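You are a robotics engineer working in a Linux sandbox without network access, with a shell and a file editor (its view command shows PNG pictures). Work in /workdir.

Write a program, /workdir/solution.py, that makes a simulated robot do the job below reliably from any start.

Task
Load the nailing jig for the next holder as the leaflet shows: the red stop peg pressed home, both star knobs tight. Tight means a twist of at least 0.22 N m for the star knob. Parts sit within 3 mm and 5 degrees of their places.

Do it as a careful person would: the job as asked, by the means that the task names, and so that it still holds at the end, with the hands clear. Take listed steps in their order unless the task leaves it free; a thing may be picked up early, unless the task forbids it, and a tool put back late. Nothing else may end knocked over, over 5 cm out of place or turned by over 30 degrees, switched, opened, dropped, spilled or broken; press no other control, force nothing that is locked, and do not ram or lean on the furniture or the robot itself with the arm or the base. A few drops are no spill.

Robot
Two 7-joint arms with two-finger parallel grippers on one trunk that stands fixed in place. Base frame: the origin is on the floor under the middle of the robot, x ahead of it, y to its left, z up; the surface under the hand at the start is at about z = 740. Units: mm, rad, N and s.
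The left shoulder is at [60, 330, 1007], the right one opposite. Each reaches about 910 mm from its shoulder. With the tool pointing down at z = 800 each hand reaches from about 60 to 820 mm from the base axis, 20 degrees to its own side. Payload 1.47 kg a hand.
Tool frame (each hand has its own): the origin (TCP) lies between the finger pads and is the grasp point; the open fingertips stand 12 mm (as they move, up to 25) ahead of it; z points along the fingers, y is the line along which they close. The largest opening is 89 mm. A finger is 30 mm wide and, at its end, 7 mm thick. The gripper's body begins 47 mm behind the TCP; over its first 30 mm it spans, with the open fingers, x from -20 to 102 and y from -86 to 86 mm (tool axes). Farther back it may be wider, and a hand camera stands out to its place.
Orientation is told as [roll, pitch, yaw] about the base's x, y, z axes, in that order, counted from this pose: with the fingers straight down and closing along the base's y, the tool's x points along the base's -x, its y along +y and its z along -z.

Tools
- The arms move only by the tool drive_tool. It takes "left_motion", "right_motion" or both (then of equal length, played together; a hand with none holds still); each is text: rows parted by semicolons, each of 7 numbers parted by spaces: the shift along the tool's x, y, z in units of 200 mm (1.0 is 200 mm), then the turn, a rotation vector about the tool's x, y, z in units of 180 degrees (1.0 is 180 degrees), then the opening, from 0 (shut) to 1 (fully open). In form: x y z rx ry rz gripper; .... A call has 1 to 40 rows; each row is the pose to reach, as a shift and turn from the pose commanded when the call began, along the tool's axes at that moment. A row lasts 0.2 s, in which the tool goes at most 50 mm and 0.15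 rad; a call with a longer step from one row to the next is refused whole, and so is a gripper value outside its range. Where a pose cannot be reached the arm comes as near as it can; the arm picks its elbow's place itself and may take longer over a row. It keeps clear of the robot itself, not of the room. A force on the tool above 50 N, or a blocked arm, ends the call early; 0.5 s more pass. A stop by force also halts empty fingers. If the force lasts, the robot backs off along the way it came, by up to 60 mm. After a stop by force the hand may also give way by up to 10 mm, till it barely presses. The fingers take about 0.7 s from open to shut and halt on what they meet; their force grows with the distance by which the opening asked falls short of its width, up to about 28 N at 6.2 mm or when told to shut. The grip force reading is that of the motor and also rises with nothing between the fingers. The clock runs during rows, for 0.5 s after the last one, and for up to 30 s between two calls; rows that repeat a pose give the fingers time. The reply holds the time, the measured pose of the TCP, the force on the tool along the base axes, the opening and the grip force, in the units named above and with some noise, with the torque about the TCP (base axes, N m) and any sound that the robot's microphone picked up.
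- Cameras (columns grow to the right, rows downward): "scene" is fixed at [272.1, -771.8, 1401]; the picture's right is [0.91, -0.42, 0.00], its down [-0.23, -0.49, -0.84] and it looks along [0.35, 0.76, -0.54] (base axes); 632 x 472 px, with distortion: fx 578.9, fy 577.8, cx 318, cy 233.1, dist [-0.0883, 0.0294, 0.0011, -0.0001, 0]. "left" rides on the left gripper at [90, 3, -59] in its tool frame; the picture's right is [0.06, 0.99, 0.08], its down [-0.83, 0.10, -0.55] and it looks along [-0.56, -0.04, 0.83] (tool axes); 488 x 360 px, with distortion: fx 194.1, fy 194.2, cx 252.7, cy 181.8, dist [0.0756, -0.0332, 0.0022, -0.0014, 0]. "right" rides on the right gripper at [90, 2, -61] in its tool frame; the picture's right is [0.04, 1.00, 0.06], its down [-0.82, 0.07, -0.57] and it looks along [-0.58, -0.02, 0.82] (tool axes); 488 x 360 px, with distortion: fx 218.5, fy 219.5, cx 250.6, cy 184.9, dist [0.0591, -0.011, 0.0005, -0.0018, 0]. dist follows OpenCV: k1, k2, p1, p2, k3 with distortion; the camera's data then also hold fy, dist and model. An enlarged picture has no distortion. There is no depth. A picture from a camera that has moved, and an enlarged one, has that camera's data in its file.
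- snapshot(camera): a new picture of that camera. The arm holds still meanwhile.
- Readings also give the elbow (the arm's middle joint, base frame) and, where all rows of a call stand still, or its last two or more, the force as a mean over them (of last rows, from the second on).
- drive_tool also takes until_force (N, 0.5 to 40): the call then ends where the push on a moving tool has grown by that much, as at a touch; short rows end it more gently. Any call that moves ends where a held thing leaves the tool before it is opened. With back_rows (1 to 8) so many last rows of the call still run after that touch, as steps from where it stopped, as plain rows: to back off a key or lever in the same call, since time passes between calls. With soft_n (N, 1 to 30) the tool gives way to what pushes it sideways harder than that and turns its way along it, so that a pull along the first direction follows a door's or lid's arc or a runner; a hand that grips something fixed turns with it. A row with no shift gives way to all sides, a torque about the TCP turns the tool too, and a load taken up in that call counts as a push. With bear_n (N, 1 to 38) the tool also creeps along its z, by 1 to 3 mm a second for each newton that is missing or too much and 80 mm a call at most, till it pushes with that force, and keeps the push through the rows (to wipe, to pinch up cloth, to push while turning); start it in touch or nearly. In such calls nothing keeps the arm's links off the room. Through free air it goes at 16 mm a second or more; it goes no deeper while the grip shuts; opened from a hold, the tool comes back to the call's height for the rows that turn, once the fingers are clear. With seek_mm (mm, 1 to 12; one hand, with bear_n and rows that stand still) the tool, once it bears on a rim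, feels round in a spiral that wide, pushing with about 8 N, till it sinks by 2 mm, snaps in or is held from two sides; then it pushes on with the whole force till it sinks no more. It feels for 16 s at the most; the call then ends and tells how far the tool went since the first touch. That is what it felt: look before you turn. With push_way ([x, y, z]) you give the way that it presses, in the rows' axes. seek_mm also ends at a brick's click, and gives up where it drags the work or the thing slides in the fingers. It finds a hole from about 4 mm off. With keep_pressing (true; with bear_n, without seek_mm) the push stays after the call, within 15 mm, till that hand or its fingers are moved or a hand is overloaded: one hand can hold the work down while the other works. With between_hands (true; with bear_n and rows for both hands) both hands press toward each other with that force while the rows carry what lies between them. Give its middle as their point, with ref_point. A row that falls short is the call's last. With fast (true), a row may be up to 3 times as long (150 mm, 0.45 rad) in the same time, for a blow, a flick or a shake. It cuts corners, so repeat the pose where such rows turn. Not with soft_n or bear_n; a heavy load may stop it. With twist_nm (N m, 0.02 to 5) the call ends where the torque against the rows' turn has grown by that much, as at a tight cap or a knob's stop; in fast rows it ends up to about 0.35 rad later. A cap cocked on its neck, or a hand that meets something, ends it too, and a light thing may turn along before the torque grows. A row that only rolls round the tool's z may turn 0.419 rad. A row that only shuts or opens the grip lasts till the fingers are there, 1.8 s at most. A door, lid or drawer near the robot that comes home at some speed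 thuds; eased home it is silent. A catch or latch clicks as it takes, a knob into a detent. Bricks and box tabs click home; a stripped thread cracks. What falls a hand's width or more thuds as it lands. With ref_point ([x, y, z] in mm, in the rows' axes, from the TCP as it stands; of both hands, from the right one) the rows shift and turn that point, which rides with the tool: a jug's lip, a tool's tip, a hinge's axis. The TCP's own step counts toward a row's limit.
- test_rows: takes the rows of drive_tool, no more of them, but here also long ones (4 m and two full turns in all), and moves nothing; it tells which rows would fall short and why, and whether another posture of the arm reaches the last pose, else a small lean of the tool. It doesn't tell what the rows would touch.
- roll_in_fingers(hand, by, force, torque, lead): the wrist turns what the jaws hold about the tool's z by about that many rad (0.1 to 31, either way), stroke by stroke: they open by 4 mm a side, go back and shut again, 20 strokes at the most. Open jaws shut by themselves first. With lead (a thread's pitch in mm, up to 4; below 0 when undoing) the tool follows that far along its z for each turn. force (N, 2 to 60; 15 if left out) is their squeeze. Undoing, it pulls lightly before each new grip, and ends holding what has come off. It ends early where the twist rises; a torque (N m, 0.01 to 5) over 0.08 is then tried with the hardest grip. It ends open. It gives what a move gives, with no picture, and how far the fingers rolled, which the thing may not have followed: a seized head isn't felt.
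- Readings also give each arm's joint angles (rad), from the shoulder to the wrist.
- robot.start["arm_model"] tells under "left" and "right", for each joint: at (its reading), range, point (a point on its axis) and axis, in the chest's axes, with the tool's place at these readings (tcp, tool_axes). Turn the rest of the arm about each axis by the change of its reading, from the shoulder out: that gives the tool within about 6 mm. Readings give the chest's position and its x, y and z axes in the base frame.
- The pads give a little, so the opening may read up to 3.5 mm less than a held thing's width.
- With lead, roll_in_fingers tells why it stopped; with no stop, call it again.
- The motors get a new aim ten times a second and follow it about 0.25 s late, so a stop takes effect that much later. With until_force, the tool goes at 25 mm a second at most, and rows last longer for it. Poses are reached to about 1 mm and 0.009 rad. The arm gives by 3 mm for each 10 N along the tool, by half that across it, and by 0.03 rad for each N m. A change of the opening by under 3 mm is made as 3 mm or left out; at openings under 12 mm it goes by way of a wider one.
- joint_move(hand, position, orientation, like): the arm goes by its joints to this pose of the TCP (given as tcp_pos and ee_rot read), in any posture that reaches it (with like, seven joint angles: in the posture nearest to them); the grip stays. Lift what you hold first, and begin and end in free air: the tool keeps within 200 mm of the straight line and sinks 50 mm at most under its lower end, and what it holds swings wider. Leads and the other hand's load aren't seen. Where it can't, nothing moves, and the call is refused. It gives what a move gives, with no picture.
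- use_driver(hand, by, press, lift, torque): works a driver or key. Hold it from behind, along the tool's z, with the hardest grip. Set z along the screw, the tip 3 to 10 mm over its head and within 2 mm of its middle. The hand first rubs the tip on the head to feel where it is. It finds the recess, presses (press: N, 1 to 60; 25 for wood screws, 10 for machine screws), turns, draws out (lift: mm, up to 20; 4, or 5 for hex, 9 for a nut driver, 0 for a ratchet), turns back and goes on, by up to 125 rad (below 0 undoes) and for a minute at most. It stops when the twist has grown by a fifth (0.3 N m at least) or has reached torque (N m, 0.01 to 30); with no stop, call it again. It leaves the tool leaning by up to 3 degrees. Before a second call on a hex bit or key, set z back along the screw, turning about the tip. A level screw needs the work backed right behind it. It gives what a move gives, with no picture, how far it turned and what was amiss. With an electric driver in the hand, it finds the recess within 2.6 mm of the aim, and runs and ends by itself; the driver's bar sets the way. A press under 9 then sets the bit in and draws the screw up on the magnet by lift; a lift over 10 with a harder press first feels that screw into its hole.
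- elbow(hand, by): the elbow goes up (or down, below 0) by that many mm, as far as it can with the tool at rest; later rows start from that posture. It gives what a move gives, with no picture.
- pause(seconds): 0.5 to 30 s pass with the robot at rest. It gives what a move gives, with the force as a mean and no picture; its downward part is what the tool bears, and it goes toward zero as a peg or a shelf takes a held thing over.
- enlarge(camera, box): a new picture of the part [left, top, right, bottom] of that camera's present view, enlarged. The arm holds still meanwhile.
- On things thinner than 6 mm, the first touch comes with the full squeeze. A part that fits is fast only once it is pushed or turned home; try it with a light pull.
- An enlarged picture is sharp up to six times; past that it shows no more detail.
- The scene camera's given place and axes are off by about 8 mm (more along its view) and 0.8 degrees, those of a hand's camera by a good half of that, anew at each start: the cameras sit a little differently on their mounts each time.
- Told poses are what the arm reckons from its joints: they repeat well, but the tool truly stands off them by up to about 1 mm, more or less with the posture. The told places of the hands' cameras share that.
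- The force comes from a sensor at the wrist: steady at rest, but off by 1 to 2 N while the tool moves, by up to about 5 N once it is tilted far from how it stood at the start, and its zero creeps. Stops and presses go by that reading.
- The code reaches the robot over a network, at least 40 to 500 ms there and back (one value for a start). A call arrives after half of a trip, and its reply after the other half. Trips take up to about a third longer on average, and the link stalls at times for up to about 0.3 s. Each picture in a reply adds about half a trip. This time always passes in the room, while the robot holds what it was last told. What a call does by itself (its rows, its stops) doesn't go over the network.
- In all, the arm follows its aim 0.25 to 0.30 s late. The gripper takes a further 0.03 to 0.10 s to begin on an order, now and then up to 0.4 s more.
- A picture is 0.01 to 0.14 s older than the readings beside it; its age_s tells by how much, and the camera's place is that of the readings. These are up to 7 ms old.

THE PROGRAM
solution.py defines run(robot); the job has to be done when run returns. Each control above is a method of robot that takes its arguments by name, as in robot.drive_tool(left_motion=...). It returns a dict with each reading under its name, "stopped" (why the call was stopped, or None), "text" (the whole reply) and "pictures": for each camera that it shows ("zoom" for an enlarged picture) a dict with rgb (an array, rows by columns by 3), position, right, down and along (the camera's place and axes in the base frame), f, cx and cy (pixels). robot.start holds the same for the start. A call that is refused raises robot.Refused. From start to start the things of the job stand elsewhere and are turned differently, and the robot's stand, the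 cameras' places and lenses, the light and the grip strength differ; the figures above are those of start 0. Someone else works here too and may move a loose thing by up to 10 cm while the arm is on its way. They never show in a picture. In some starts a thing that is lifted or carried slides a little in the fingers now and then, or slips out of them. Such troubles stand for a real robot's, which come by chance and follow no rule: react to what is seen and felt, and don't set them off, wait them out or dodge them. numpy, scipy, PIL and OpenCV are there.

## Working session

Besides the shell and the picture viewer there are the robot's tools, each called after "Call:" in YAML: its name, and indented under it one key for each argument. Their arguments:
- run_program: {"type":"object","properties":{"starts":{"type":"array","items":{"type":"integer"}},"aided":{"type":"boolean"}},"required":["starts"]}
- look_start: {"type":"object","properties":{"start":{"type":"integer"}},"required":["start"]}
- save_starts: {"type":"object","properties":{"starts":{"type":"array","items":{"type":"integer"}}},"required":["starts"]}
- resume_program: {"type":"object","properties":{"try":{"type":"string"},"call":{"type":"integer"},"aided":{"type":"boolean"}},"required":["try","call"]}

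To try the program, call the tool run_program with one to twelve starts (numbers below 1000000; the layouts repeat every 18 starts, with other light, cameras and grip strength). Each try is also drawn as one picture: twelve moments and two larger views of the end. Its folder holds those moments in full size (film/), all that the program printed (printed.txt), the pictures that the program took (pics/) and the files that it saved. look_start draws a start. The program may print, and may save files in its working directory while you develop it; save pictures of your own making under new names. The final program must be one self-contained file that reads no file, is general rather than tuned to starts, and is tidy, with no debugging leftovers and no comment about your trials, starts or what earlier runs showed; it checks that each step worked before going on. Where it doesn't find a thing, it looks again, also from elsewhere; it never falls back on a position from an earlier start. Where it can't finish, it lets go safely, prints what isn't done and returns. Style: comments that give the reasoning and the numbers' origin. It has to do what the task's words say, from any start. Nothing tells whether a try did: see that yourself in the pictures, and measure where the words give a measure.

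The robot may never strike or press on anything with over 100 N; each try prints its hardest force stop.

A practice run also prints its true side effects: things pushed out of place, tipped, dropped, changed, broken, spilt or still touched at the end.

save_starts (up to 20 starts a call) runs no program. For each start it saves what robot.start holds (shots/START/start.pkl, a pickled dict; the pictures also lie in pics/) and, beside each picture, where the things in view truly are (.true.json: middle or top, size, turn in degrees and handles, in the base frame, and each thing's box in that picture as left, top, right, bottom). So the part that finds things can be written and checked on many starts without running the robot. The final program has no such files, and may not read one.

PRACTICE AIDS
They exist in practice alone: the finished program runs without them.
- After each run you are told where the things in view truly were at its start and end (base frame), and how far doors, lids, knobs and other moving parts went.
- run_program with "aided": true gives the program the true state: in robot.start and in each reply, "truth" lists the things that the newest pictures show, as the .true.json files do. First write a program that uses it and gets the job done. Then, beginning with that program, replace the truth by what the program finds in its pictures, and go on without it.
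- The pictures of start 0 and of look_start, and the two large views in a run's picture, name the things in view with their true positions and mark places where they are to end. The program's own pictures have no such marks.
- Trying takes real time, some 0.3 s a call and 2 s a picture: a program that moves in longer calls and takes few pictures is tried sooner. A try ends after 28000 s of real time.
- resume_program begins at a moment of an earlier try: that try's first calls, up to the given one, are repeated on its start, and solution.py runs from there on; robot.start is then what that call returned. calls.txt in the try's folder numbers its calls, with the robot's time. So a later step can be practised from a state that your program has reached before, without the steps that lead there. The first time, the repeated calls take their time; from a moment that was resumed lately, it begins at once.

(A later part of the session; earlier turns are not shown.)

```bash
cd /workdir/dev; cat src/p5_job.py
```

```text
# --------------------------------------------------------------------------
# The job
# --------------------------------------------------------------------------
def scaled(pose, scale):
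    return frame(*pose[:3, :3].T, pose[:3, 3] * scale)


def raised(pose, height):
    return shift(0, 0, height) @ pose


def tips_at(place, width, lean=0.0):
    """The tool that grips at this place from above, its wrist leaning away from its camera."""
    return place @ DOWN @ turn(EY, lean) @ shift(0, 0, -tip_ahead(width))


def side_seat(side):
    return side_frame(side) @ shift(-0.4, side * 4.2, 45.42) @ turn(EY, -SIDE_TAPER) @ UPRIGHT


FACE_LEVEL = SIDE_TOP + SLAT_THICK
SEATS = {
    "core": np.eye(4),
    "far side slat": side_seat(1),
    "near side slat": side_seat(-1),
    "face slat": shift(0, 0, FACE_LEVEL - SLAT_THICK / 2),
    "peg": shift(*PEG_HOLE, 0),
    "guide": shift(0, 0, FACE_LEVEL),
    "left knob": shift(-STUD_X, 0, FACE_LEVEL + GUIDE_THICK),
    "right knob": shift(STUD_X, 0, FACE_LEVEL + GUIDE_THICK),
}


class Job:
    def __init__(self, robot):
        readings = dict(robot.start)
        self.arms = self.left, self.right = [Arm(robot, readings, side) for side in ("left", "right")]
        self.jig = None
        self.seated = {}                   # name: shape, and pose in the jig's frame

    # ---- seeing ----
    @property
    def scale(self):
        return self.jig.scale

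    @property
    def table(self):
        return self.jig.pose[2, 3] - PLATE_THICK * self.scale

    def body(self, kind, pose):
        return Body(SHAPES[kind], pose, self.scale)

    def seat(self, name):
        return self.jig.pose @ scaled(SEATS[name], self.scale)

    def fixtures(self):
        """The jig and what is in it."""
        return [self.jig] + [Body(shape, self.jig.pose @ pose, self.scale) for shape, pose in self.seated.values()]

    def pictures(self, arm, points=None, margin=5.0, count=1):
        boxes = [[0, 0, *arm.lens["rgb"].shape[1::-1]]] if points is None else arm.boxes(points, margin, count)
        return [View(arm, self.arms, arm.call("enlarge", camera=arm.side, box=box)["pictures"]["zoom"])
                for box in boxes]

    def look(self, arm, bodies, margin=6.0, count=2):
        """Enlarged pictures of all that shows of these bodies."""
        outlook = Outlook(arm, self.arms)
        points = np.concatenate([outlook.visible(body, bodies, 3.0)[1] for body in bodies])
        if len(points) < 5:
            raise Trouble("the camera has no view of the work")
        return self.pictures(arm, apply(outlook.camera, points), margin, count)

    def calibrate(self, arm):
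        """Find the jig, and with it and the fingers the camera's true place on the hand."""
        own = [self.pictures(arm, apply(arm.tool, [0, s * 47, 5]), 22)[0] for s in (-1, 1)]
        fingers = own[1].fingers = own[0].fingers
        moves = arm.mount @ grid((15, 15, 24), (1, 1, 3)) @ inv(arm.mount)
        choose(own, fingers, scan(own, fingers, moves, cell=1.2), spread(3, 0.5))
        arm.fix = inv(arm.mount) @ inv(fingers.pose) @ arm.mount
        fingers.pose = np.eye(4)
        views = self.pictures(arm) + own
        found = [(score, Body(SHAPES["jig"], pose, scale)) for scale in (0.93, 0.97, 1.01)
                 for score, pose in search(views[0], Body(SHAPES["jig"], shift(0, 0, 758), scale),
                                           np.arange(-110, -69, 2.0), (560, -160), (760, 120), 1)]
        jig = max(found, key=lambda result: result[0])[1]
        free = {jig: spread(10, [0.2, 0.2, 2])}
        fit(views, free, reaches=(6, 4, 3, 2), calibrate=True, spacing=2.5)
        self.park(self.other(arm))
        for yaw in (0, 135, 270):
            arm.swing(pointing_down(590, 10 * arm.sign, 970, yaw * arm.sign))
            views = self.look(arm, [jig], 10, 1) + views
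            fit(views, free, reaches=(6, 4, 2.5, 1.5, 0.8), calibrate=True, spacing=2.5)
        score = support(views[:3], jig)
        if score < 0.5:
            raise Trouble("the jig is not to be seen")
        self.jig = jig
        return views

    def survey(self, arm):
        self.travel(arm, pointing_down(500, 200 * arm.sign, 1060, 0))

    def find(self, arm, kind, rest, yaws, low, high, count=1):
        self.survey(arm)
        wide = self.pictures(arm)
        body = self.body(kind, shift(0, 0, self.table) @ scaled(rest, self.scale))
        ranked = []
        for score, pose in search(wide[0], body, yaws, low, high, 12, self.fixtures()):
            one = self.body(kind, pose)
            score += choose(wide, one, [pose], spread([3, 3, 1], [0.3, 0.3, 3]), self.fixtures(), (4, 2.5, 1.5))
            ranked.append((score, one))
        found = []
        for _, one in sorted(ranked, key=lambda result: -result[0])[:count + 3]:
            if any(np.linalg.norm((one.pose - other.pose)[:2, 3]) < 25 for other in found):
                continue
            if self.sight(arm, one, count=1) > 0.45:
                found.append(one)
                if len(found) == count:
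                    break
        if not found:
            raise Trouble("no %s is to be seen" % kind)
        return found

    def sight(self, arm, body, others=(), count=2, loose=False):
        views, others = self.look(arm, [body], 8, count), [*self.fixtures(), *others]
        if loose:
            return choose(views, body, scan(views, body, grid((7, 7, 7), 1.2), others), spread(2, 2), others, (3, 2, 1.2, 0.8))
        return choose(views, body, [body.pose], gliding(body, EZ, 3, 3), others, (3, 2, 1.2, 0.8))

    # ---- moving ----
    def other(self, arm):
        return self.arms[arm is self.left]

    def park(self, arm):
        goal = pointing_down(420, 260 * arm.sign, 1060, 60 * arm.sign)
        if np.linalg.norm((arm.tool - goal)[:3, 3]) > 10:
            self.travel(arm, goal)

    def aloft(self, arm, pose):
        """The pose raised until the fingers and their load pass over all things, and drawn in
        toward the shoulder if it is out of reach there."""
        points = finger_shape(arm.opening).corners()
        if arm.load:
            points = np.r_[points, apply(arm.load.pose, arm.load.shape.corners() * self.scale)]
        clear = (self.table if self.jig else 760.0) + 135.0
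        pose = raised(pose, max(0.0, clear - apply(pose, points)[:, 2].min()))
        inward = unit((arm.shoulder - pose[:3, 3]) * (1, 1, 0))
        for distance in range(0, 100, 5):
            if arm.posture(shift(*inward * distance) @ pose) is not None:
                return shift(*inward * distance) @ pose
        raise Trouble("a pose is out of the %s arm's reach" % arm.side)

    def travel(self, arm, goal):
        """Up, and over to above the goal."""
        up, over = self.aloft(arm, arm.tool), self.aloft(arm, goal)
        if up[2, 3] > arm.tool[2, 3] + 2:
            arm.go(up)
        if np.abs(arm.tool - over)[:3, 3].max() > 2 or np.abs(arm.tool - over)[:3, :3].max() > 0.02:
            arm.swing(over)

    def first_in_reach(self, arm, grips, poses):
        for grip in grips:
            if all(arm.posture(raised(pose @ grip, h)) is not None for pose in poses for h in (-3, 45)):
                return grip
        raise Trouble("a part is out of the %s arm's reach" % arm.side)

    def pick(self, arm, body, grip, width, opening, others=()):
        arm.open_to(opening)
        self.travel(arm, body.pose @ grip)
        if self.sight(arm, body, others) < 0.4:
            raise Trouble("the part is no longer where it was")
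        arm.go(raised(body.pose @ grip, 35), until_force=5)
        if self.sight(arm, body, others) < 0.4:
            raise Trouble("the part is no longer where it was")
        arm.settle(raised(body.pose @ grip, 35))
        if arm.feel(body.pose @ grip, 5, 2.5):
            raise Trouble("the fingers met something")
        self.grasp(arm, body, width)

    def grasp(self, arm, body, width):
        arm.open_to(0)
        if not width - 5 < arm.opening < width + 3:
            raise Trouble("the fingers missed the part")
        pose = inv(arm.tool) @ body.pose
        arm.load = Body(body.shape, pose, self.scale, arm)

    def measure(self, arm, jig=True):
        """How the load sits in the fingers, and where the jig is from here."""
        load, fixtures = arm.load, self.fixtures()
        views = self.look(arm, [load] + [self.jig] * jig, 6, 3 if jig else 2)
        pads = shift(0, 0, tip_ahead(arm.opening) - 7)
        slides = np.concatenate([grid((10, 0, 9), 1.5) @ pads @ turn(EY, pitch) @ inv(pads) for pitch in range(-12, 13, 2)])
        poses = [load.pose] + scan(views, load, inv(load.pose) @ slides @ load.pose, fixtures, count=3)
        score = choose(views, load, poses, gliding(load, EY, 2, 2), fixtures, (3, 2, 1.2, 0.8))
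        if jig:
            fit(views, {load: spread(0.5, 0.5), self.jig: spread(1.5, [0.2, 0.2, 0.4])}, fixtures, (2, 1.2, 0.8))
        if score < 0.35:
            raise Trouble("the part is not in the fingers as it was")

    def lower(self, arm, name, hover, force):
        """Bring the load over its seat and down until it touches; gives the height left."""
        def goal():
            return self.seat(name) @ inv(arm.load.pose)
        self.travel(arm, goal())
        self.measure(arm)
        arm.go(raised(goal(), hover), 10, until_force=force)
        self.measure(arm)
        arm.settle(raised(goal(), hover))
        arm.feel(raised(goal(), -3), force)
        return (arm.tool - goal())[2, 3]

    def release(self, arm, opening):
        body = Body(arm.load.shape, arm.tool @ arm.load.pose, self.scale)
        arm.open_to(opening)
        arm.load = None
        arm.go(raised(arm.tool, 40), 10)
        return body

    def check(self, arm, name, body):
        fixtures = self.fixtures()
        views = self.look(arm, [body, self.jig], 6, 3)
        poses = [body.pose @ turn(EZ, yaw) for yaw in (range(0, 60, 10) if "knob" in name else [0])]
        score = choose(views, body, poses, spread(2, 2), fixtures, (3, 2, 1.2, 0.8))
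        fit(views, {body: spread(1, 1), self.jig: spread(1.5, [0.2, 0.2, 0.4])}, fixtures, (2, 1.2, 0.8))
        error = six_of(inv(self.seat(name)) @ body.pose)
        print(name, "support %.2f" % score, "off", error[:3].round(2), np.degrees(error[3:]).round(2))
        self.seated[name] = body.shape, inv(self.jig.pose) @ body.pose

    # ---- the leaflet's steps ----
    def start(self):
        for arm in self.arms[::-1]:
            self.survey(arm)
        views = self.calibrate(self.left)
        self.park(self.left)
        self.survey(self.right)
        views = self.calibrate(self.right) + views
        fit(views, {self.jig: spread(3, [0.1, 0.1, 1])}, reaches=(4, 2.5, 1.5, 1, 0.8), calibrate=True, spacing=2.5)

    def load_core(self):
        arm, s = self.right, self.scale
        self.park(self.left)
        core, = self.find(arm, "core", np.eye(4), np.arange(-180, 180, 4.0), (380, -430), (800, -60))
        width = CORE_HANDLE * s
        grips = [tips_at(shift(0, 0, CORE_BODY * s + 3 + 0.25 * lean), width, lean) for lean in range(0, 31, 5)]
        grip = self.first_in_reach(arm, grips, [core.pose, self.seat("core")])
        self.pick(arm, core, grip, width, width + 24)
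        print("left", self.lower(arm, "core", 42, 10))
        self.check(arm, "core", self.release(arm, width + 16))

    def find_slats(self):
        arm, s = self.left, self.scale
        self.park(self.right)
        rack, = self.find(arm, "rack", np.eye(4), np.arange(-180, 0, 4.0), (450, 80), (800, 430))
        slats = []
        views = self.pictures(arm, apply(rack.pose, [(x, y, z) for x in (-90, 90) for y in (-60, 60) for z in (0, 90)]), 5, 2)
        for slot in (-1, 0, 1):
            results = []
            for kind, half, taper in (("side", SIDE_HALF, SIDE_TAPER), ("face", FACE_HALF, TAPER)):
                for flip in (0, 180):
                    pose = shift(0, slot * SLOT_PITCH, SLOT_FLOOR + half) @ turn(EZ, flip) @ turn(EY, taper) @ UPRIGHT
                    slat = self.body(kind, rack.pose @ scaled(pose, s))
                    results.append((choose(views, slat, [slat.pose], spread([2, 0.7, 0.7], [2, 0.5, 0.3]), [rack] + [b for _, b in slats], (2, 1.2, 0.8)), kind, slat))
            print(slot, [(round(float(r[0]), 2), r[1]) for r in results])
            best = max(results, key=lambda result: result[0])
            if best[0] > 0.35:
                slats.append(best[1:])
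        return rack, slats

    def load_side(self, name):
        arm, s = self.left, self.scale
        rack, slats = self.find_slats()
        slat = [body for kind, body in slats if kind == "side"][0]
        width = SLAT_THICK * s
        edge = inv(UPRIGHT) @ turn(EY, SIDE_TAPER) @ shift(0, 0, SIDE_HALF * s - 13) @ turn(EZ, 180)
        grips = [tips_at(edge @ shift(0.4 * lean, 0, 0), width, lean) for lean in range(0, 36, 5)]
        grip = self.first_in_reach(arm, grips, [slat.pose, self.seat(name)])
        self.pick(arm, slat, grip, width, 19, [rack] + [body for _, body in slats])
        print("left", self.lower(arm, name, 38, 5))
        self.check(arm, name, self.release(arm, 17))

    def load_face(self):
        giver, arm, s = self.left, self.right, self.scale
        rack, slats = self.find_slats()
        slat = [body for kind, body in slats if kind == "face"][0]
        edge = inv(UPRIGHT) @ turn(EY, TAPER) @ shift(-48 * s, 0, FACE_HALF * s - 24)
        self.pick(giver, slat, tips_at(edge, SLAT_THICK * s), SLAT_THICK * s, 25, [rack])
        giver.go(raised(giver.tool, 1020 - giver.tool[2, 3]))
        giver.swing(shift(560, 60, 960) @ turn(EX, -90) @ pointing_down(0, 0, 0, 180))
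        self.measure(giver, False)
        slat = self.body("face", giver.tool @ giver.load.pose)
        if slat.pose[2, 2] < 0:
            slat.pose = slat.pose @ turn(EX, 180)
        rear = np.clip((2 * FACE_HALF * s - 82.5) / 0.165, -3, 8)
        width = 2 * FACE_HALF * s - 0.165 * rear
        place = shift(rear + 14.6, 0, -SLAT_THICK * s / 2 - 2) @ turn(EZ, 180)
        grip = self.first_in_reach(arm, [tips_at(place, width, -lean) for lean in (0, 5, 10, 15)], [self.seat("face slat")])
        arm.open_to(WIDEST)
        arm.swing(raised(slat.pose @ grip, 70))
        arm.go(raised(slat.pose @ grip, 20))
        print("sight", self.sight(arm, slat, loose=True))
        arm.settle(raised(slat.pose @ grip, 20))
        if arm.feel(slat.pose @ grip, 4):
            raise Trouble("the fingers met something")
        self.grasp(arm, slat, width)
        giver.open_to(30)
        giver.load = None
        giver.go(giver.tool @ shift(0, 0, -90))
        self.park(giver)
        print("left", self.lower(arm, "face slat", 20, 5))
        self.check(arm, "face slat", self.release(arm, WIDEST))

    def load_peg(self):
        arm, s = self.left, self.scale
        self.park(self.right)
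        peg, = self.find(arm, "peg", shift(0, 0, BLOCK_TOP), [0.0], (380, -100), (660, 300))
        peg.pose = shift(*peg.pose[:3, 3]) @ turn(EZ, yaw_of(self.jig.pose) + 30)
        width = PEG_HEAD * s
        grip = tips_at(shift(0, 0, (PEG_TOP - 24) * s) @ turn(EZ, 90) @ shift(-2, 0, 0), width)
        self.pick(arm, peg, grip, width, width + 24)
        print("left", self.lower(arm, "peg", 17, 8))
        peg = self.release(arm, width + 10)
        arm.open_to(0)
        top = tips_at(shift(*apply(peg.pose, [0, 0, PEG_TOP * s])) @ turn(EZ, yaw_of(self.jig.pose) + 90), 0)
        arm.feel(raised(top, -4), 3)
        arm.drive([arm.tool] * 15, bear_n=38)
        peg.pose = raised(peg.pose, (arm.tool - top)[2, 3])
        arm.go(raised(top, 20))
        arm.open_to(60)
        self.check(arm, "peg", peg)

    def load_guide(self):
        arm, s = self.right, self.scale
        self.park(self.left)
        guide, = self.find(arm, "guide", np.eye(4), np.arange(-180, 180, 4.0), (380, -430), (830, -60))
        width = GUIDE_HANDLE * s
        grips = [tips_at(shift(0, 0, GUIDE_THICK * s + 4 + 0.25 * lean), width, lean) for lean in range(0, 31, 5)]
        grip = self.first_in_reach(arm, grips, [guide.pose, self.seat("guide")])
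        self.pick(arm, guide, grip, width, width + 24)
        print("left", self.lower(arm, "guide", 19, 6))
        self.check(arm, "guide", self.release(arm, width + 16))

    def load_knob(self, name):
        arm, s = self.left if name == "left knob" else self.right, self.scale
        self.park(self.other(arm))
        knobs = self.find(arm, "knob", np.eye(4), np.arange(0, 60, 6.0), (370, -300), (680, 160), 2 if arm is self.left else 1)
        knob = max(knobs, key=lambda body: body.pose[1, 3])
        wanted = 90 * arm.sign
        knob.pose = knob.pose @ turn(EZ, 60 * np.round((wanted - yaw_of(knob.pose)) / 60))
        width = 34.5 * s
        grip = tips_at(shift(0, 0, 4), width)
        self.pick(arm, knob, grip, width, width + 16)
        if arm is self.left:
            arm.load.pose = arm.load.pose @ turn(EZ, 180)
        print("left", self.lower(arm, name, 14, 4))
        knob = Body(arm.load.shape, arm.tool @ arm.load.pose, s)
        for _ in range(3):
            reply = arm.call("roll_in_fingers", hand=arm.side, by=25.0, torque=0.32, lead=1.5 * s)
            print("left", (arm.tool @ arm.load.pose - self.seat(name))[2, 3])
            if "twist" in reply["text"]:
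                break
        arm.open_to(0)
        arm.go(arm.tool @ turn(EZ, 0))
        arm.drive([arm.tool @ turn(EZ, 0.5 * k) for k in range(1, 21)], twist_nm=0.26)
        self.check(arm, name, self.release(arm, width + 14))

    def steps(self):
        return [self.start, self.load_core, lambda: self.load_side("far side slat"), lambda: self.load_side("near side slat"),
                self.load_face, self.load_peg, self.load_guide, lambda: self.load_knob("left knob"), lambda: self.load_knob("right knob"),
                lambda: self.park(self.right)]


def run(robot):
    for step in Job(robot).steps():
        step()
```

```bash
cd /workdir; ls; ls runs | tail -12; ls runs/015_start2; cut -c1-260 runs/015_start2/printed.txt | head -150
```

```text
__pycache__
dev
pics
runs
shots
solution.py
start0
009_start0
010_start0
011_start0
012_start0
013_start0
014_start0
015_start1
015_start2
015_start3
015_start4
015_start5
015_start6
calls.txt
ck0_2.pkl
ck10_318.pkl
ck1_25.pkl
ck2_54.pkl
ck3_85.pkl
ck4_120.pkl
ck5_167.pkl
ck6_207.pkl
ck7_241.pkl
ck8_280.pkl
ck9_317.pkl
dump
film
film.png
ov
pics
printed.txt
solution.py
== step 0 call 2 cpu 0
   #3 t2 r swing<travel<survey<start [ 500.  -200.2 1059.9] yaw 0.0 F [0.  0.2 0.2] M [-0.03  0.    0.01] op 88.7 gf 0.1  
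   #4 t4 l swing<travel<survey<start [ 500.5  200.  1059.9] yaw 0.0 F [-0.1  0.   0. ] M [ 0.   -0.01  0.  ] op 88.7 gf 0.0  
  see #6 calibrate fingers 0.75 at [ 502.2  196.2 1057.1] yaw 180.0 moved [-1.7  -3.8   2.79] [-0.13 -0.11  0.05] ov/006_calibrate_fingers_0.jpg
  fit #7 calibrate jig 0.61 at [659.6   8.3 759.4] yaw -89.48 s 0.9890 moved [-0.3  -0.39  1.44] [-0.03  0.03  0.52]
   #8 t6 r swing<travel<park<calibrate [ 419.7 -260.7 1060.1] yaw -59.9 F [ 0.1 -0.2  0. ] M [0.03 0.03 0.  ] op 88.7 gf 0.0  
   #9 t8 l swing<calibrate<start<run [589.6   9.4 969.9] yaw 0.0 F [-0.7 -0.3  0.2] M [ 0.05 -0.11  0.01] op 88.7 gf 0.1  
  fit #10 calibrate jig 0.69 at [657.7   9.7 760.4] yaw -89.46 s 0.9845 moved [-1.4  -1.9   0.95] [ 0.01 -0.02  0.02]
   #11 t12 l swing<calibrate<start<run [589.7   9.7 970. ] yaw 135.1 F [-0.1  0.  -0.1] M [ 0.01 -0.01 -0.01] op 88.7 gf 0.0  
  fit #12 calibrate jig 0.72 at [657.7  11.  761.3] yaw -89.40 s 0.9810 moved [-1.31  0.04  0.92] [0.13 0.05 0.06]
   #13 t16 l swing<calibrate<start<run [590.6  10.1 969.9] yaw -90.1 F [0.1 0.  0.1] M [0.01 0.01 0.  ] op 88.7 gf 0.0  
  fit #14 calibrate jig 0.79 at [656.9  10.4 761.6] yaw -89.50 s 0.9795 moved [ 0.59 -0.82  0.33] [-0.03 -0.05 -0.1 ]
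   #15 t21 l swing<travel<park<start [ 419.5  259.8 1060. ] yaw 60.0 F [ 0.2 -0.1 -0.1] M [0.03 0.03 0.  ] op 88.7 gf 0.0  
   #16 t23 r swing<travel<survey<start [ 499.7 -199.9 1059.5] yaw 0.0 F [0.2 0.1 0.1] M [0.   0.02 0.  ] op 88.7 gf 0.1  
  see #18 calibrate fingers 0.70 at [ 488.8 -200.  1067.6] yaw 179.9 moved [10.92 -0.04 -8.12] [0.13 0.07 0.14] ov/018_calibrate_fingers_5.jpg
  fit #19 calibrate jig 0.73 at [659.9  11.5 757.7] yaw -89.62 s 0.9907 moved [-3.46 -0.08 -0.31] [-0.01 -0.04  0.38]
   #20 t26 r swing<calibrate<start<run [590.3 -10.8 971.1] yaw 0.0 F [0.2 0.2 0.2] M [-0.04  0.03  0.  ] op 88.7 gf 0.1  
  fit #21 calibrate jig 0.76 at [658.2  10.4 760.3] yaw -89.52 s 0.9833 moved [ 1.08 -1.72  2.66] [0.07 0.04 0.1 ]
   #22 t31 r swing<calibrate<start<run [590.2 -10.2 969. ] yaw -134.8 F [0.3 0.3 0.3] M [-0.04  0.04  0.  ] op 88.7 gf 0.1  
  fit #23 calibrate jig 0.78 at [657.4  10.6 761. ] yaw -89.45 s 0.9809 moved [-0.19 -0.86  0.65] [-0.    0.12  0.07]
   #24 t35 r swing<calibrate<start<run [590.1 -10.4 969.8] yaw 89.9 F [0.2 0.2 0.2] M [-0.03  0.02  0.  ] op 88.7 gf 0.1  
  fit #25 calibrate jig 0.82 at [657.7  10.9 761.2] yaw -89.43 s 0.9810 moved [-0.38  0.33  0.21] [0.02 0.04 0.02]
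  fit #25 start jig 0.81 at [657.6  10.9 761.5] yaw -89.39 s 0.9802 moved [ 0.04 -0.11  0.25] [ 0.02 -0.05  0.04]
== step 1 call 25 cpu 4
   #26 t42 r swing<travel<survey<find [ 499.8 -199.7 1059.8] yaw -0.1 F [ 0.4  0.6 -0.1] M [-0.09  0.06 -0.01] op 88.7 gf 0.0  
  see #28 sight core 0.75 at [ 518.3 -232.6  743.4] yaw -81.0 moved [ 0.22  0.73 -0.09] [-0.24  0.23  0.38] ov/028_sight_core_11.jpg
   #29 t44 r drive<open_to<pick<load_core [ 499.9 -199.7 1059.7] yaw -0.1 F [0.2 0.5 0. ] M [-0.07  0.03  0.  ] op 45.5 gf 0.0  
   #30 t47 r swing<travel<pick<load_core [ 518.9 -232.9  900.8] yaw -81.2 F [0.1 0.  0. ] M [0.   0.02 0.01] op 45.5 gf 0.2  
  see #32 sight core 0.57 at [ 518.2 -233.8  743.1] yaw -81.1 moved [ 1.2  -0.29 -0.33] [-0.33  0.06 -0.08] ov/032_sight_core_12.jpg
   #33 t50 r drive<go<pick<load_core [ 518.4 -233.7  846.8] yaw -81.1 F [0.3 0.1 0.2] M [-0.02  0.05  0.  ] op 45.5 gf 0.0 {'until_force': 5} 
  see #35 sight core 0.70 at [ 517.9 -234.   743. ] yaw -81.1 moved [ 0.07 -0.26 -0.09] [-0.07  0.04 -0.04] ov/035_sight_core_13.jpg
   #36 t51 r drive<go<settle<pick [ 518.7 -234.   844.7] yaw -81.1 F [0.4 0.1 0.1] M [-0.02  0.05  0.01] op 45.5 gf 0.0  
   #37 t54 r drive<feel<pick<load_core [ 519.2 -234.4  810.7] yaw -81.1 F [0.4 0.1 0. ] M [-0.02  0.06  0.01] op 45.5 gf 0.1 {'until_force': 5} 
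   #38 t56 r drive<open_to<grasp<pick [ 519.1 -234.3  811. ] yaw -81.1 F [0.8 0.3 0.2] M [0.04 0.12 0.04] op 21.5 gf 28.3  
   #39 t58 r drive<go<travel<lower [ 519.  -235.   947.7] yaw -81.1 F [ 0.1  0.1 -2.3] M [-0.03  0.02  0.  ] op 21.5 gf 28.2  
   #40 t60 r swing<travel<lower<load_core [658.   10.7 946.1] yaw -89.4 F [ 0.8  0.4 -2.2] M [-0.07  0.12  0.  ] op 21.5 gf 27.9  
  see #43 measure core 0.63 at [658.4  11.1 877.9] yaw -89.4 moved [-0.17  0.68 -0.2 ] [ 0.04  0.18 -0.02] ov/043_measure_core_14.jpg
  fit #43 measure core 0.63 at [658.5  11.  877.9] yaw -89.40 s 0.9802 moved [0.02 0.11 0.02] [ 0.23 -0.02  0.05]
  fit #43 measure jig 0.85 at [657.7  10.4 760.9] yaw -89.35 s 0.9802 moved [ 0.46  0.08 -0.57] [0.01 0.01 0.04]
   #44 t65 r drive<go<lower<load_core [657.6  10.1 871.7] yaw -89.4 F [ 0.3  0.1 -2. ] M [-0.03  0.03  0.  ] op 21.5 gf 27.1 {'until_force': 10} 
  see #47 measure core 0.68 at [658.4  10.6 803.7] yaw -89.3 moved [-0.05  0.15  0.16] [ 0.35 -0.01  0.13] ov/047_measure_core_16.jpg
  fit #47 measure core 0.68 at [658.5  10.6 803.7] yaw -89.24 s 0.9802 moved [0.   0.09 0.02] [ 0.18 -0.01  0.03]
  fit #47 measure jig 0.83 at [657.6  10.2 760.6] yaw -89.43 s 0.9802 moved [ 0.21 -0.07 -0.31] [-0.09  0.07 -0.08]
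   #48 t66 r drive<go<settle<lower [657.5   9.8 871. ] yaw -89.4 F [ 0.5  0.3 -1.9] M [-0.06  0.07  0.  ] op 21.5 gf 27.3  
   #49 t73 r drive<feel<lower<load_core [658.2   9.6 829.2] yaw -89.6 F [-2.4 -1.   2.6] M [0.06 0.02 0.15] op 21.5 gf 27.7 {'until_force': 10} 
left 0.5942692797533482
   #50 t75 r drive<open_to<release<load_core [658.    9.5 829.1] yaw -89.6 F [ 0.5  0.4 -0.1] M [-0.06  0.07  0.  ] op 37.1 gf 0.0  
   #51 t77 r drive<go<release<load_core [657.3   9.9 864.9] yaw -89.6 F [ 0.6  0.2 -0.2] M [-0.03  0.08  0.  ] op 37.1 gf 0.0  
  see #54 check core 0.55 at [658.   10.2 761.2] yaw -89.4 moved [ 0.08  0.09 -0.01] [ 0.39 -0.16  0.07] ov/054_check_core_18.jpg
  fit #54 check core 0.56 at [658.   10.3 761.2] yaw -89.38 s 0.9802 moved [-0.04  0.04  0.03] [0.09 0.04 0.02]
  fit #54 check jig 0.80 at [657.6  10.2 760.8] yaw -89.39 s 0.9802 moved [ 0.06 -0.02  0.26] [ 0.11 -0.03  0.04]
core support 0.55 off [-0.1   0.48  0.36] [0.33 0.15 0.01]
== step 2 call 54 cpu 5
   #55 t78 r drive<go<travel<park [657.5   9.6 902.4] yaw -89.6 F [ 0.4  0.2 -0.5] M [-0.04  0.05  0.  ] op 37.1 gf 0.0  
   #56 t81 r swing<travel<park<find_slats [ 419.7 -259.9 1060.3] yaw -60.0 F [ 0.2  0.4 -0.2] M [-0.04  0.05  0.  ] op 37.1 gf 0.0  
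   #57 t82 l swing<travel<survey<find [ 500.4  199.7 1060.2] yaw -0.1 F [ 0.   0.3 -0.2] M [-0.04  0.01  0.  ] op 88.7 gf 0.1  
  see #59 sight rack 0.65 at [584.1 295.6 742.7] yaw -86.9 moved [-0.55  0.36  0.03] [ 0.07 -0.02 -0.11] ov/059_sight_rack_20.jpg
  see #61 find_slats side 0.49 at [539.7 292.7 777.8] yaw -86.8 moved [ 0.58  0.05 -0.2 ] [-0.65  0.01  0.05] ov/061_find_slats_side_21.jpg
-1 [(0.49, 'side'), (0.09, 'side'), (0.03, 'face'), (0.09, 'face')]
  see #61 find_slats side 0.54 at [584.2 295.4 778. ] yaw -86.9 moved [ 0.34  0.02 -0.21] [-0.68 -0.04  0.05] ov/061_find_slats_side_22.jpg
0 [(0.54, 'side'), (0.07, 'side'), (0.05, 'face'), (0.04, 'face')]
  see #61 find_slats face 0.83 at [628.2 297.3 791. ] yaw -87.0 moved [ 0.86 -0.66  0.2 ] [-0.84 -0.13 -0.01] ov/061_find_slats_face_23.jpg
1 [(0.12, 'side'), (0.05, 'side'), (0.83, 'face'), (0.05, 'face')]
   #62 t85 l drive<open_to<pick<load_side [ 500.1  200.1 1060.3] yaw 0.1 F [-0.1  0.2  0. ] M [-0.02  0.    0.  ] op 18.8 gf 0.1  
   #63 t88 l swing<travel<pick<load_side [540.7 288.  904.2] yaw 93.1 F [ 0.2 -0.4  0.4] M [0.06 0.02 0.  ] op 18.8 gf 0.1  
  see #65 sight side 0.84 at [539.5 292.9 777.7] yaw -86.7 moved [-0.24 -0.09  0.11] [ 0.    0.11 -0.08] ov/065_sight_side_24.jpg
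   #66 t91 l drive<go<pick<load_side [539.7 288.  852. ] yaw 93.0 F [ 0.1 -0.4  0.5] M [0.06 0.02 0.  ] op 18.8 gf 0.1 {'until_force': 5} 
  see #68 sight side 0.79 at [539.5 293.1 777.8] yaw -86.8 moved [-0.25  0.06  0.02] [ 0.   -0.03 -0.15] ov/068_sight_side_25.jpg
   #69 t95 l drive<feel<pick<load_side [540.  288.1 816.2] yaw 93.3 F [ 0.  -0.3  0.8] M [0.05 0.01 0.  ] op 18.8 gf 0.1 {'until_force': 5} 
   #70 t96 l drive<open_to<grasp<pick [540.2 287.9 816.6] yaw 93.3 F [ 0.1 -0.3  1.4] M [ 0.13 -0.01  0.  ] op 7.5 gf 28.5  
   #71 t98 l drive<go<travel<lower [540.8 287.9 953.7] yaw 93.3 F [ 0.2 -0.3  0.1] M [0.05 0.02 0.  ] op 7.2 gf 28.3  
   #72 t101 l swing<travel<lower<load_side [681.4  16.7 953.7] yaw 86.0 F [ 0.1  0.  -0.2] M [0.01 0.02 0.  ] op 7.2 gf 28.5  
  see #75 measure side 0.76 at [681.4  17.2 915.4] yaw -93.9 moved [-0.02  0.85 -0.14] [-0.01  0.16  0.29] ov/075_measure_side_26.jpg
  fit #75 measure side 0.77 at [681.4  17.2 915.4] yaw -93.89 s 0.9802 moved [ 0.    0.09 -0.01] [ 0.   -0.   -0.02]
  fit #75 measure jig 0.78 at [657.9  10.1 761.5] yaw -89.36 s 0.9802 moved [0.06 0.32 0.67] [ 0.01 -0.07  0.03]
   #76 t106 l drive<go<lower<load_side [694.9  10.1 882.4] yaw 86.0 F [-0.1 -0.2 -0.1] M [ 0.02 -0.01  0.  ] op 7.2 gf 27.6 {'until_force': 5} 
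  see #79 measure side 0.80 at [695.1  10.6 844.6] yaw -93.9 moved [0.01 0.46 0.01] [-0.03  0.   -0.25] ov/079_measure_side_28.jpg
  fit #79 measure side 0.79 at [695.1  10.6 844.6] yaw -93.89 s 0.9802 moved [0.   0.01 0.01] [-0.01  0.01  0.01]
  fit #79 measure jig 0.84 at [657.7   9.9 761.6] yaw -89.39 s 0.9802 moved [ 0.21 -0.21  0.06] [-0.06 -0.03 -0.04]
   #80 t113 l drive<feel<lower<load_side [694.4   9.9 844.2] yaw 85.5 F [-0.2  0.2  0.5] M [-0.04  0.    0.01] op 7.5 gf 27.9 {'until_force': 5} stopped in row 28 (left hand): TOUCH
left 0.28031879426407613
   #81 t114 l drive<open_to<release<load_side [694.4   9.9 844.2] yaw 85.5 F [-0.2  0.1  0.1] M [-0.01 -0.02  0.  ] op 17.1 gf 0.2  
   #82 t116 l drive<go<release<load_side [695.1  10.1 884.3] yaw 85.5 F [-0.1 -0.1  0. ] M [ 0.02 -0.01  0.  ] op 17.1 gf 0.1  
  see #85 check side 0.76 at [695.2  10.4 806.7] yaw -94.5 moved [ 0.02  0.33 -0.64] [-0.09 -0.1   0.2 ] ov/085_check_side_30.jpg
  fit #85 check side 0.75 at [695.2  10.4 806.8] yaw -94.51 s 0.9802 moved [ 0.02  0.04 -0.01] [ 0.01 -0.    0.02]
  fit #85 check jig 0.81 at [657.7   9.9 761.6] yaw -89.41 s 0.9802 moved [-0.03 -0.02  0.05] [ 0.01 -0.03 -0.02]
far side slat support 0.76 off [ 0.01  0.6  -0.4 ] [-0.04 -0.37  0.1 ]
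== step 3 call 85 cpu 7
   #86 t118 l drive<go<travel<survey [690.4  12.  903.4] yaw 85.5 F [-0.1  0.   0.2] M [ 0.   -0.01  0.  ] op 17.1 gf 0.0  
   #87 t120 l swing<travel<survey<find [ 499.8  200.9 1059.6] yaw 0.1 F [ 0.  -0.3  0.1] M [ 0.04  0.   -0.01] op 17.1 gf 0.1  
  see #89 sight rack 0.74 at [584.1 295.4 742.8] yaw -86.9 moved [-0.59  0.37 -0.08] [ 0.06  0.09 -0.06] ov/089_sight_rack_32.jpg
-1 [(0.01, 'side'), (0.04, 'side'), (0.03, 'face'), (0.04, 'face')]
  see #91 find_slats side 0.53 at [584.2 295.1 778.1] yaw -86.9 moved [ 0.35  0.02 -0.23] [-0.43 -0.09  0.04] ov/091_find_slats_side_33.jpg
0 [(0.53, 'side'), (0.1, 'side'), (0.05, 'face'), (0.05, 'face')]
  see #91 find_slats face 0.81 at [628.2 297.  791.1] yaw -86.9 moved [ 0.99 -0.65  0.33] [-0.89 -0.1  -0.01] ov/091_find_slats_face_34.jpg
1 [(0.09, 'side'), (0.04, 'side'), (0.81, 'face'), (0.05, 'face')]
   #92 t122 l drive<open_to<pick<load_side [ 499.9  200.3 1059.9] yaw 0.2 F [ 0.  -0.2  0.1] M [0.02 0.01 0.  ] op 17.1 gf 0.1  
   #93 t125 l swing<travel<pick<load_side [584.4 290.6 905.1] yaw 93.2 F [ 0.  -0.4  0.6] M [0.04 0.   0.  ] op 17.1 gf 0.1  
  see #95 sight side 0.82 at [584.1 295.3 777.9] yaw -86.7 moved [-0.15 -0.16  0.18] [ 0.01  0.19 -0.09] ov/095_sight_side_35.jpg
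   #96 t128 l drive<go<pick<load_side [584.9 290.2 852.1] yaw 93.1 F [ 0.2 -0.4  0.6] M [ 0.06  0.02 -0.01] op 17.1 gf 0.1 {'until_force': 5} 
  see #98 sight side 0.85 at [583.9 295.4 778. ] yaw -86.8 moved [-0.16  0.09  0.11] [-0.   -0.03 -0.09] ov/098_sight_side_36.jpg
   #99 t129 l drive<go<settle<pick [584.  290.7 851.5] yaw 93.1 F [ 0.2 -0.5  0.5] M [0.06 0.03 0.  ] op 17.1 gf 0.0  
   #100 t132 l drive<feel<pick<load_side [584.1 290.7 817.1] yaw 93.3 F [ 0.2 -0.3  0.7] M [0.04 0.03 0.  ] op 17.1 gf 0.2 {'until_force': 5} 
   #101 t134 l drive<open_to<grasp<pick [584.2 290.6 817.3] yaw 93.3 F [ 0.4 -0.5  0.8] M [ 0.06  0.02 -0.02] op 7.5 gf 27.8  
   #102 t136 l drive<go<travel<lower [584.3 290.1 954.9] yaw 93.3 F [ 0.3 -0.3  0. ] M [0.05 0.05 0.  ] op 7.5 gf 27.7  
   #103 t137 l swing<travel<lower<load_side [620.3   9.1 953.9] yaw 95.5 F [ 0.5  0.  -0.2] M [0.   0.07 0.  ] op 7.2 gf 28.3  
  see #106 measure side 0.77 at [620.1   9.2 915.1] yaw -84.5 moved [-0.23  0.76  0.26] [-0.17  0.11 -0.03] ov/106_measure_side_37.jpg
  fit #106 measure side 0.76 at [620.1   9.2 915.1] yaw -84.47 s 0.9802 moved [-0.    0.04  0.02] [-0.04  0.01  0.01]
  fit #106 measure jig 0.81 at [657.7  10.7 761.2] yaw -89.36 s 0.9802 moved [-0.77  0.1  -0.44] [-0.01 -0.01  0.05]
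   #107 t142 l drive<go<lower<load_side [620.6  10.6 884.1] yaw 95.5 F [ 0.1  0.  -0.1] M [0.   0.02 0.  ] op 7.2 gf 27.9 {'until_force': 5} 
  see #110 measure side 0.80 at [620.6  11.2 844.5] yaw -84.4 moved [-0.64 -0.75  0.07] [-0.08  0.06  0.13] ov/110_measure_side_39.jpg
  fit #110 measure side 0.80 at [620.6  11.2 844.6] yaw -84.44 s 0.9802 moved [0.03 0.04 0.01] [-0.02  0.    0.01]
  fit #110 measure jig 0.79 at [657.9  10.3 761.5] yaw -89.39 s 0.9802 moved [0.41 0.12 0.32] [ 0.05 -0.01 -0.03]
   #111 t143 l drive<go<settle<lower [620.    9.2 882.7] yaw 95.0 F [ 0.  -0.1 -0.2] M [0.01 0.01 0.  ] op 7.2 gf 28.2  
   #112 t144 l drive<go<settle<lower [621.    9.3 883.6] yaw 95.5 F [-0.2  0.3 -0.2] M [-0.04 -0.03  0.  ] op 7.2 gf 27.7  
   #113 t145 l drive<go<settle<lower [620.    9.4 883.4] yaw 95.0 F [ 0.   0.  -0.1] M [0.   0.01 0.  ] op 7.2 gf 27.6  
   #114 t146 l drive<go<settle<lower [620.8   9.1 883.7] yaw 95.4 F [ 0.1  0.1 -0.2] M [-0.02  0.02  0.  ] op 7.2 gf 27.9  
   #115 t152 l drive<feel<lower<load_side [620.9   8.8 845.1] yaw 95.3 F [-0.2 -0.2  2.5] M [-0.08  0.02 -0.07] op 7.5 gf 28.7 {'until_force': 5} 
left -0.38231989749374407
   #116 t154 l drive<open_to<release<load_side [620.7   9.  845. ] yaw 95.4 F [0.1 0.  0.2] M [0.   0.01 0.  ] op 17.1 gf 0.0  
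   #117 t156 l drive<go<release<load_side [620.6   9.1 882.4] yaw 95.4 F [0.  0.3 0. ] M [-0.05  0.01  0.  ] op 17.1 gf 0.0  
  see #120 check side 0.68 at [621.4   9.2 805.7] yaw -84.5 moved [ 0.38  0.07 -0.33] [-0.61  0.14  0.03] ov/120_check_side_41.jpg
  fit #120 check side 0.68 at [621.4   9.2 805.7] yaw -84.54 s 0.9802 moved [0.02 0.06 0.02] [-0.04  0.    0.  ]
  fit #120 check jig 0.78 at [657.9  10.4 761.6] yaw -89.37 s 0.9802 moved [-0.07 -0.02  0.08] [0.02 0.   0.02]
near side slat support 0.68 off [ 0.9  -0.34 -0.79] [-0.49  0.12  0.13]
== step 4 call 120 cpu 8
   #121 t157 l drive<go<travel<survey [621.2   9.  903.9] yaw 95.4 F [0.1 0.  0.1] M [ 0.    0.01 -0.01] op 17.1 gf 0.1  
   #122 t160 l swing<travel<survey<find [ 499.8  200.2 1059.9] yaw 0.0 F [-0.1  0.1  0.2] M [-0.01 -0.01 -0.01] op 17.1 gf 0.1  
  see #124 sight rack 0.81 at [584.3 295.5 742.7] yaw -86.9 moved [-0.57  0.48  0.27] [ 0.17  0.07 -0.11] ov/124_sight_rack_43.jpg
-1 [(0.02, 'side'), (0.04, 'side'), (0.02, 'face'), (0.04, 'face')]
0 [(0.02, 'side'), (0.02, 'side'), (0.06, 'face'), (0.05, 'face')]
  see #126 find_slats face 0.79 at [628.5 297.  791. ] yaw -86.9 moved [ 1.04 -0.65  0.24] [-0.86 -0.08  0.  ] ov/126_find_slats_face_44.jpg
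1 [(0.12, 'side'), (0.05, 'side'), (0.79, 'face'), (0.05, 'face')]
   #127 t162 l drive<open_to<pick<load_face [ 500.2  200.  1059.8] yaw 0.0 F [0.  0.1 0.2] M [-0.02  0.01 -0.01] op 25.2 gf 0.0  
   #128 t168 l swing<travel<pick<load_face [626.6 336.7 905.7] yaw -86.9 F [-0.3 -0.3  1. ] M [ 0.03 -0.01 -0.01] op 25.2 gf 0.1  
  see #130 sight face 0.75 at [627.9 295.8 790.9] yaw -86.8 moved [ 1.19 -0.05  0.61] [ 0.84  0.16 -0.13] ov/130_sight_face_45.jpg
   #131 t171 l drive<go<pick<load_face [626.1 334.9 875.4] yaw -86.8 F [ 0.3 -0.6  0.7] M [0.07 0.05 0.01] op 25.2 gf 0.1 {'until_force': 5} 
  see #133 sight face 0.69 at [627.9 295.9 791.2] yaw -86.8 moved [-0.08  0.29 -0.01] [ 0.05 -0.08  0.  ] ov/133_sight_face_46.jpg
   #134 t172 l drive<go<settle<pick [625.2 335.4 875.3] yaw -86.8 F [ 0.3 -0.4  0.6] M [0.05 0.06 0.01] op 25.2 gf 0.1  
   #135 t175 l drive<feel<pick<load_face [625.3 335.8 839.4] yaw -86.9 F [ 0.3 -0.3  0.7] M [0.04 0.04 0.  ] op 25.2 gf 0.0 {'until_force': 5} 
   #136 t176 l drive<open_to<grasp<pick [625.3 335.5 839.6] yaw -86.8 F [ 0.6 -0.1  0.8] M [0.01 0.02 0.03] op 7.5 gf 28.1  
   #137 t179 l drive<go<load_face<run [ 624.9  335.2 1020.4] yaw -86.9 F [ 0.4 -0.5  0.1] M [0.07 0.06 0.  ] op 7.5 gf 27.8  
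   #138 REFUSED joint_move [560.0, 60.0, 960.0] it found no way there; nothing moved
   #139 t182 l swing<swing<load_face<run [537.9 148.8 930.7] yaw -154.3 F [-1.   1.6 -2.2] M [-0.35 -0.03  0.2 ] op 7.5 gf 27.6  
   #140 t184 l swing<swing<load_face<run [560.1  60.3 960.1] yaw -180.0 F [-2.5  3.  -3.3] M [-0.46 -0.03  0.33] op 7.5 gf 27.9  
  see #142 measure face 0.82 at [513.2  19.7 960.4] yaw 175.1 moved [-0.11  0.71  0.2 ] [-0.03  0.16  0.29] ov/142_measure_face_47.jpg
   #143 t186 r drive<open_to<load_face<run [ 419.8 -260.4 1060.2] yaw -60.0 F [0.7 0.2 0. ] M [-0.03  0.1  -0.01] op 88.7 gf 0.0  
   #144 t187 r swing<load_face<run<<module> [ 500.6   21.6 1038.7] yaw -4.8 F [0.6 0.4 0.3] M [-0.06  0.07 -0.01] op 88.7 gf 0.0  
   #145 t188 r drive<go<load_face<run [500.7  20.2 989.3] yaw -5.0 F [0.7 0.4 0.3] M [-0.06  0.1   0.  ] op 88.7 gf 0.0  
  see #147 sight face 0.80 at [514.5  20.5 958.8] yaw 175.5 moved [-1.25 -0.97 -1.67] [-0.34  0.51  0.4 ] ov/147_sight_face_48.jpg
```

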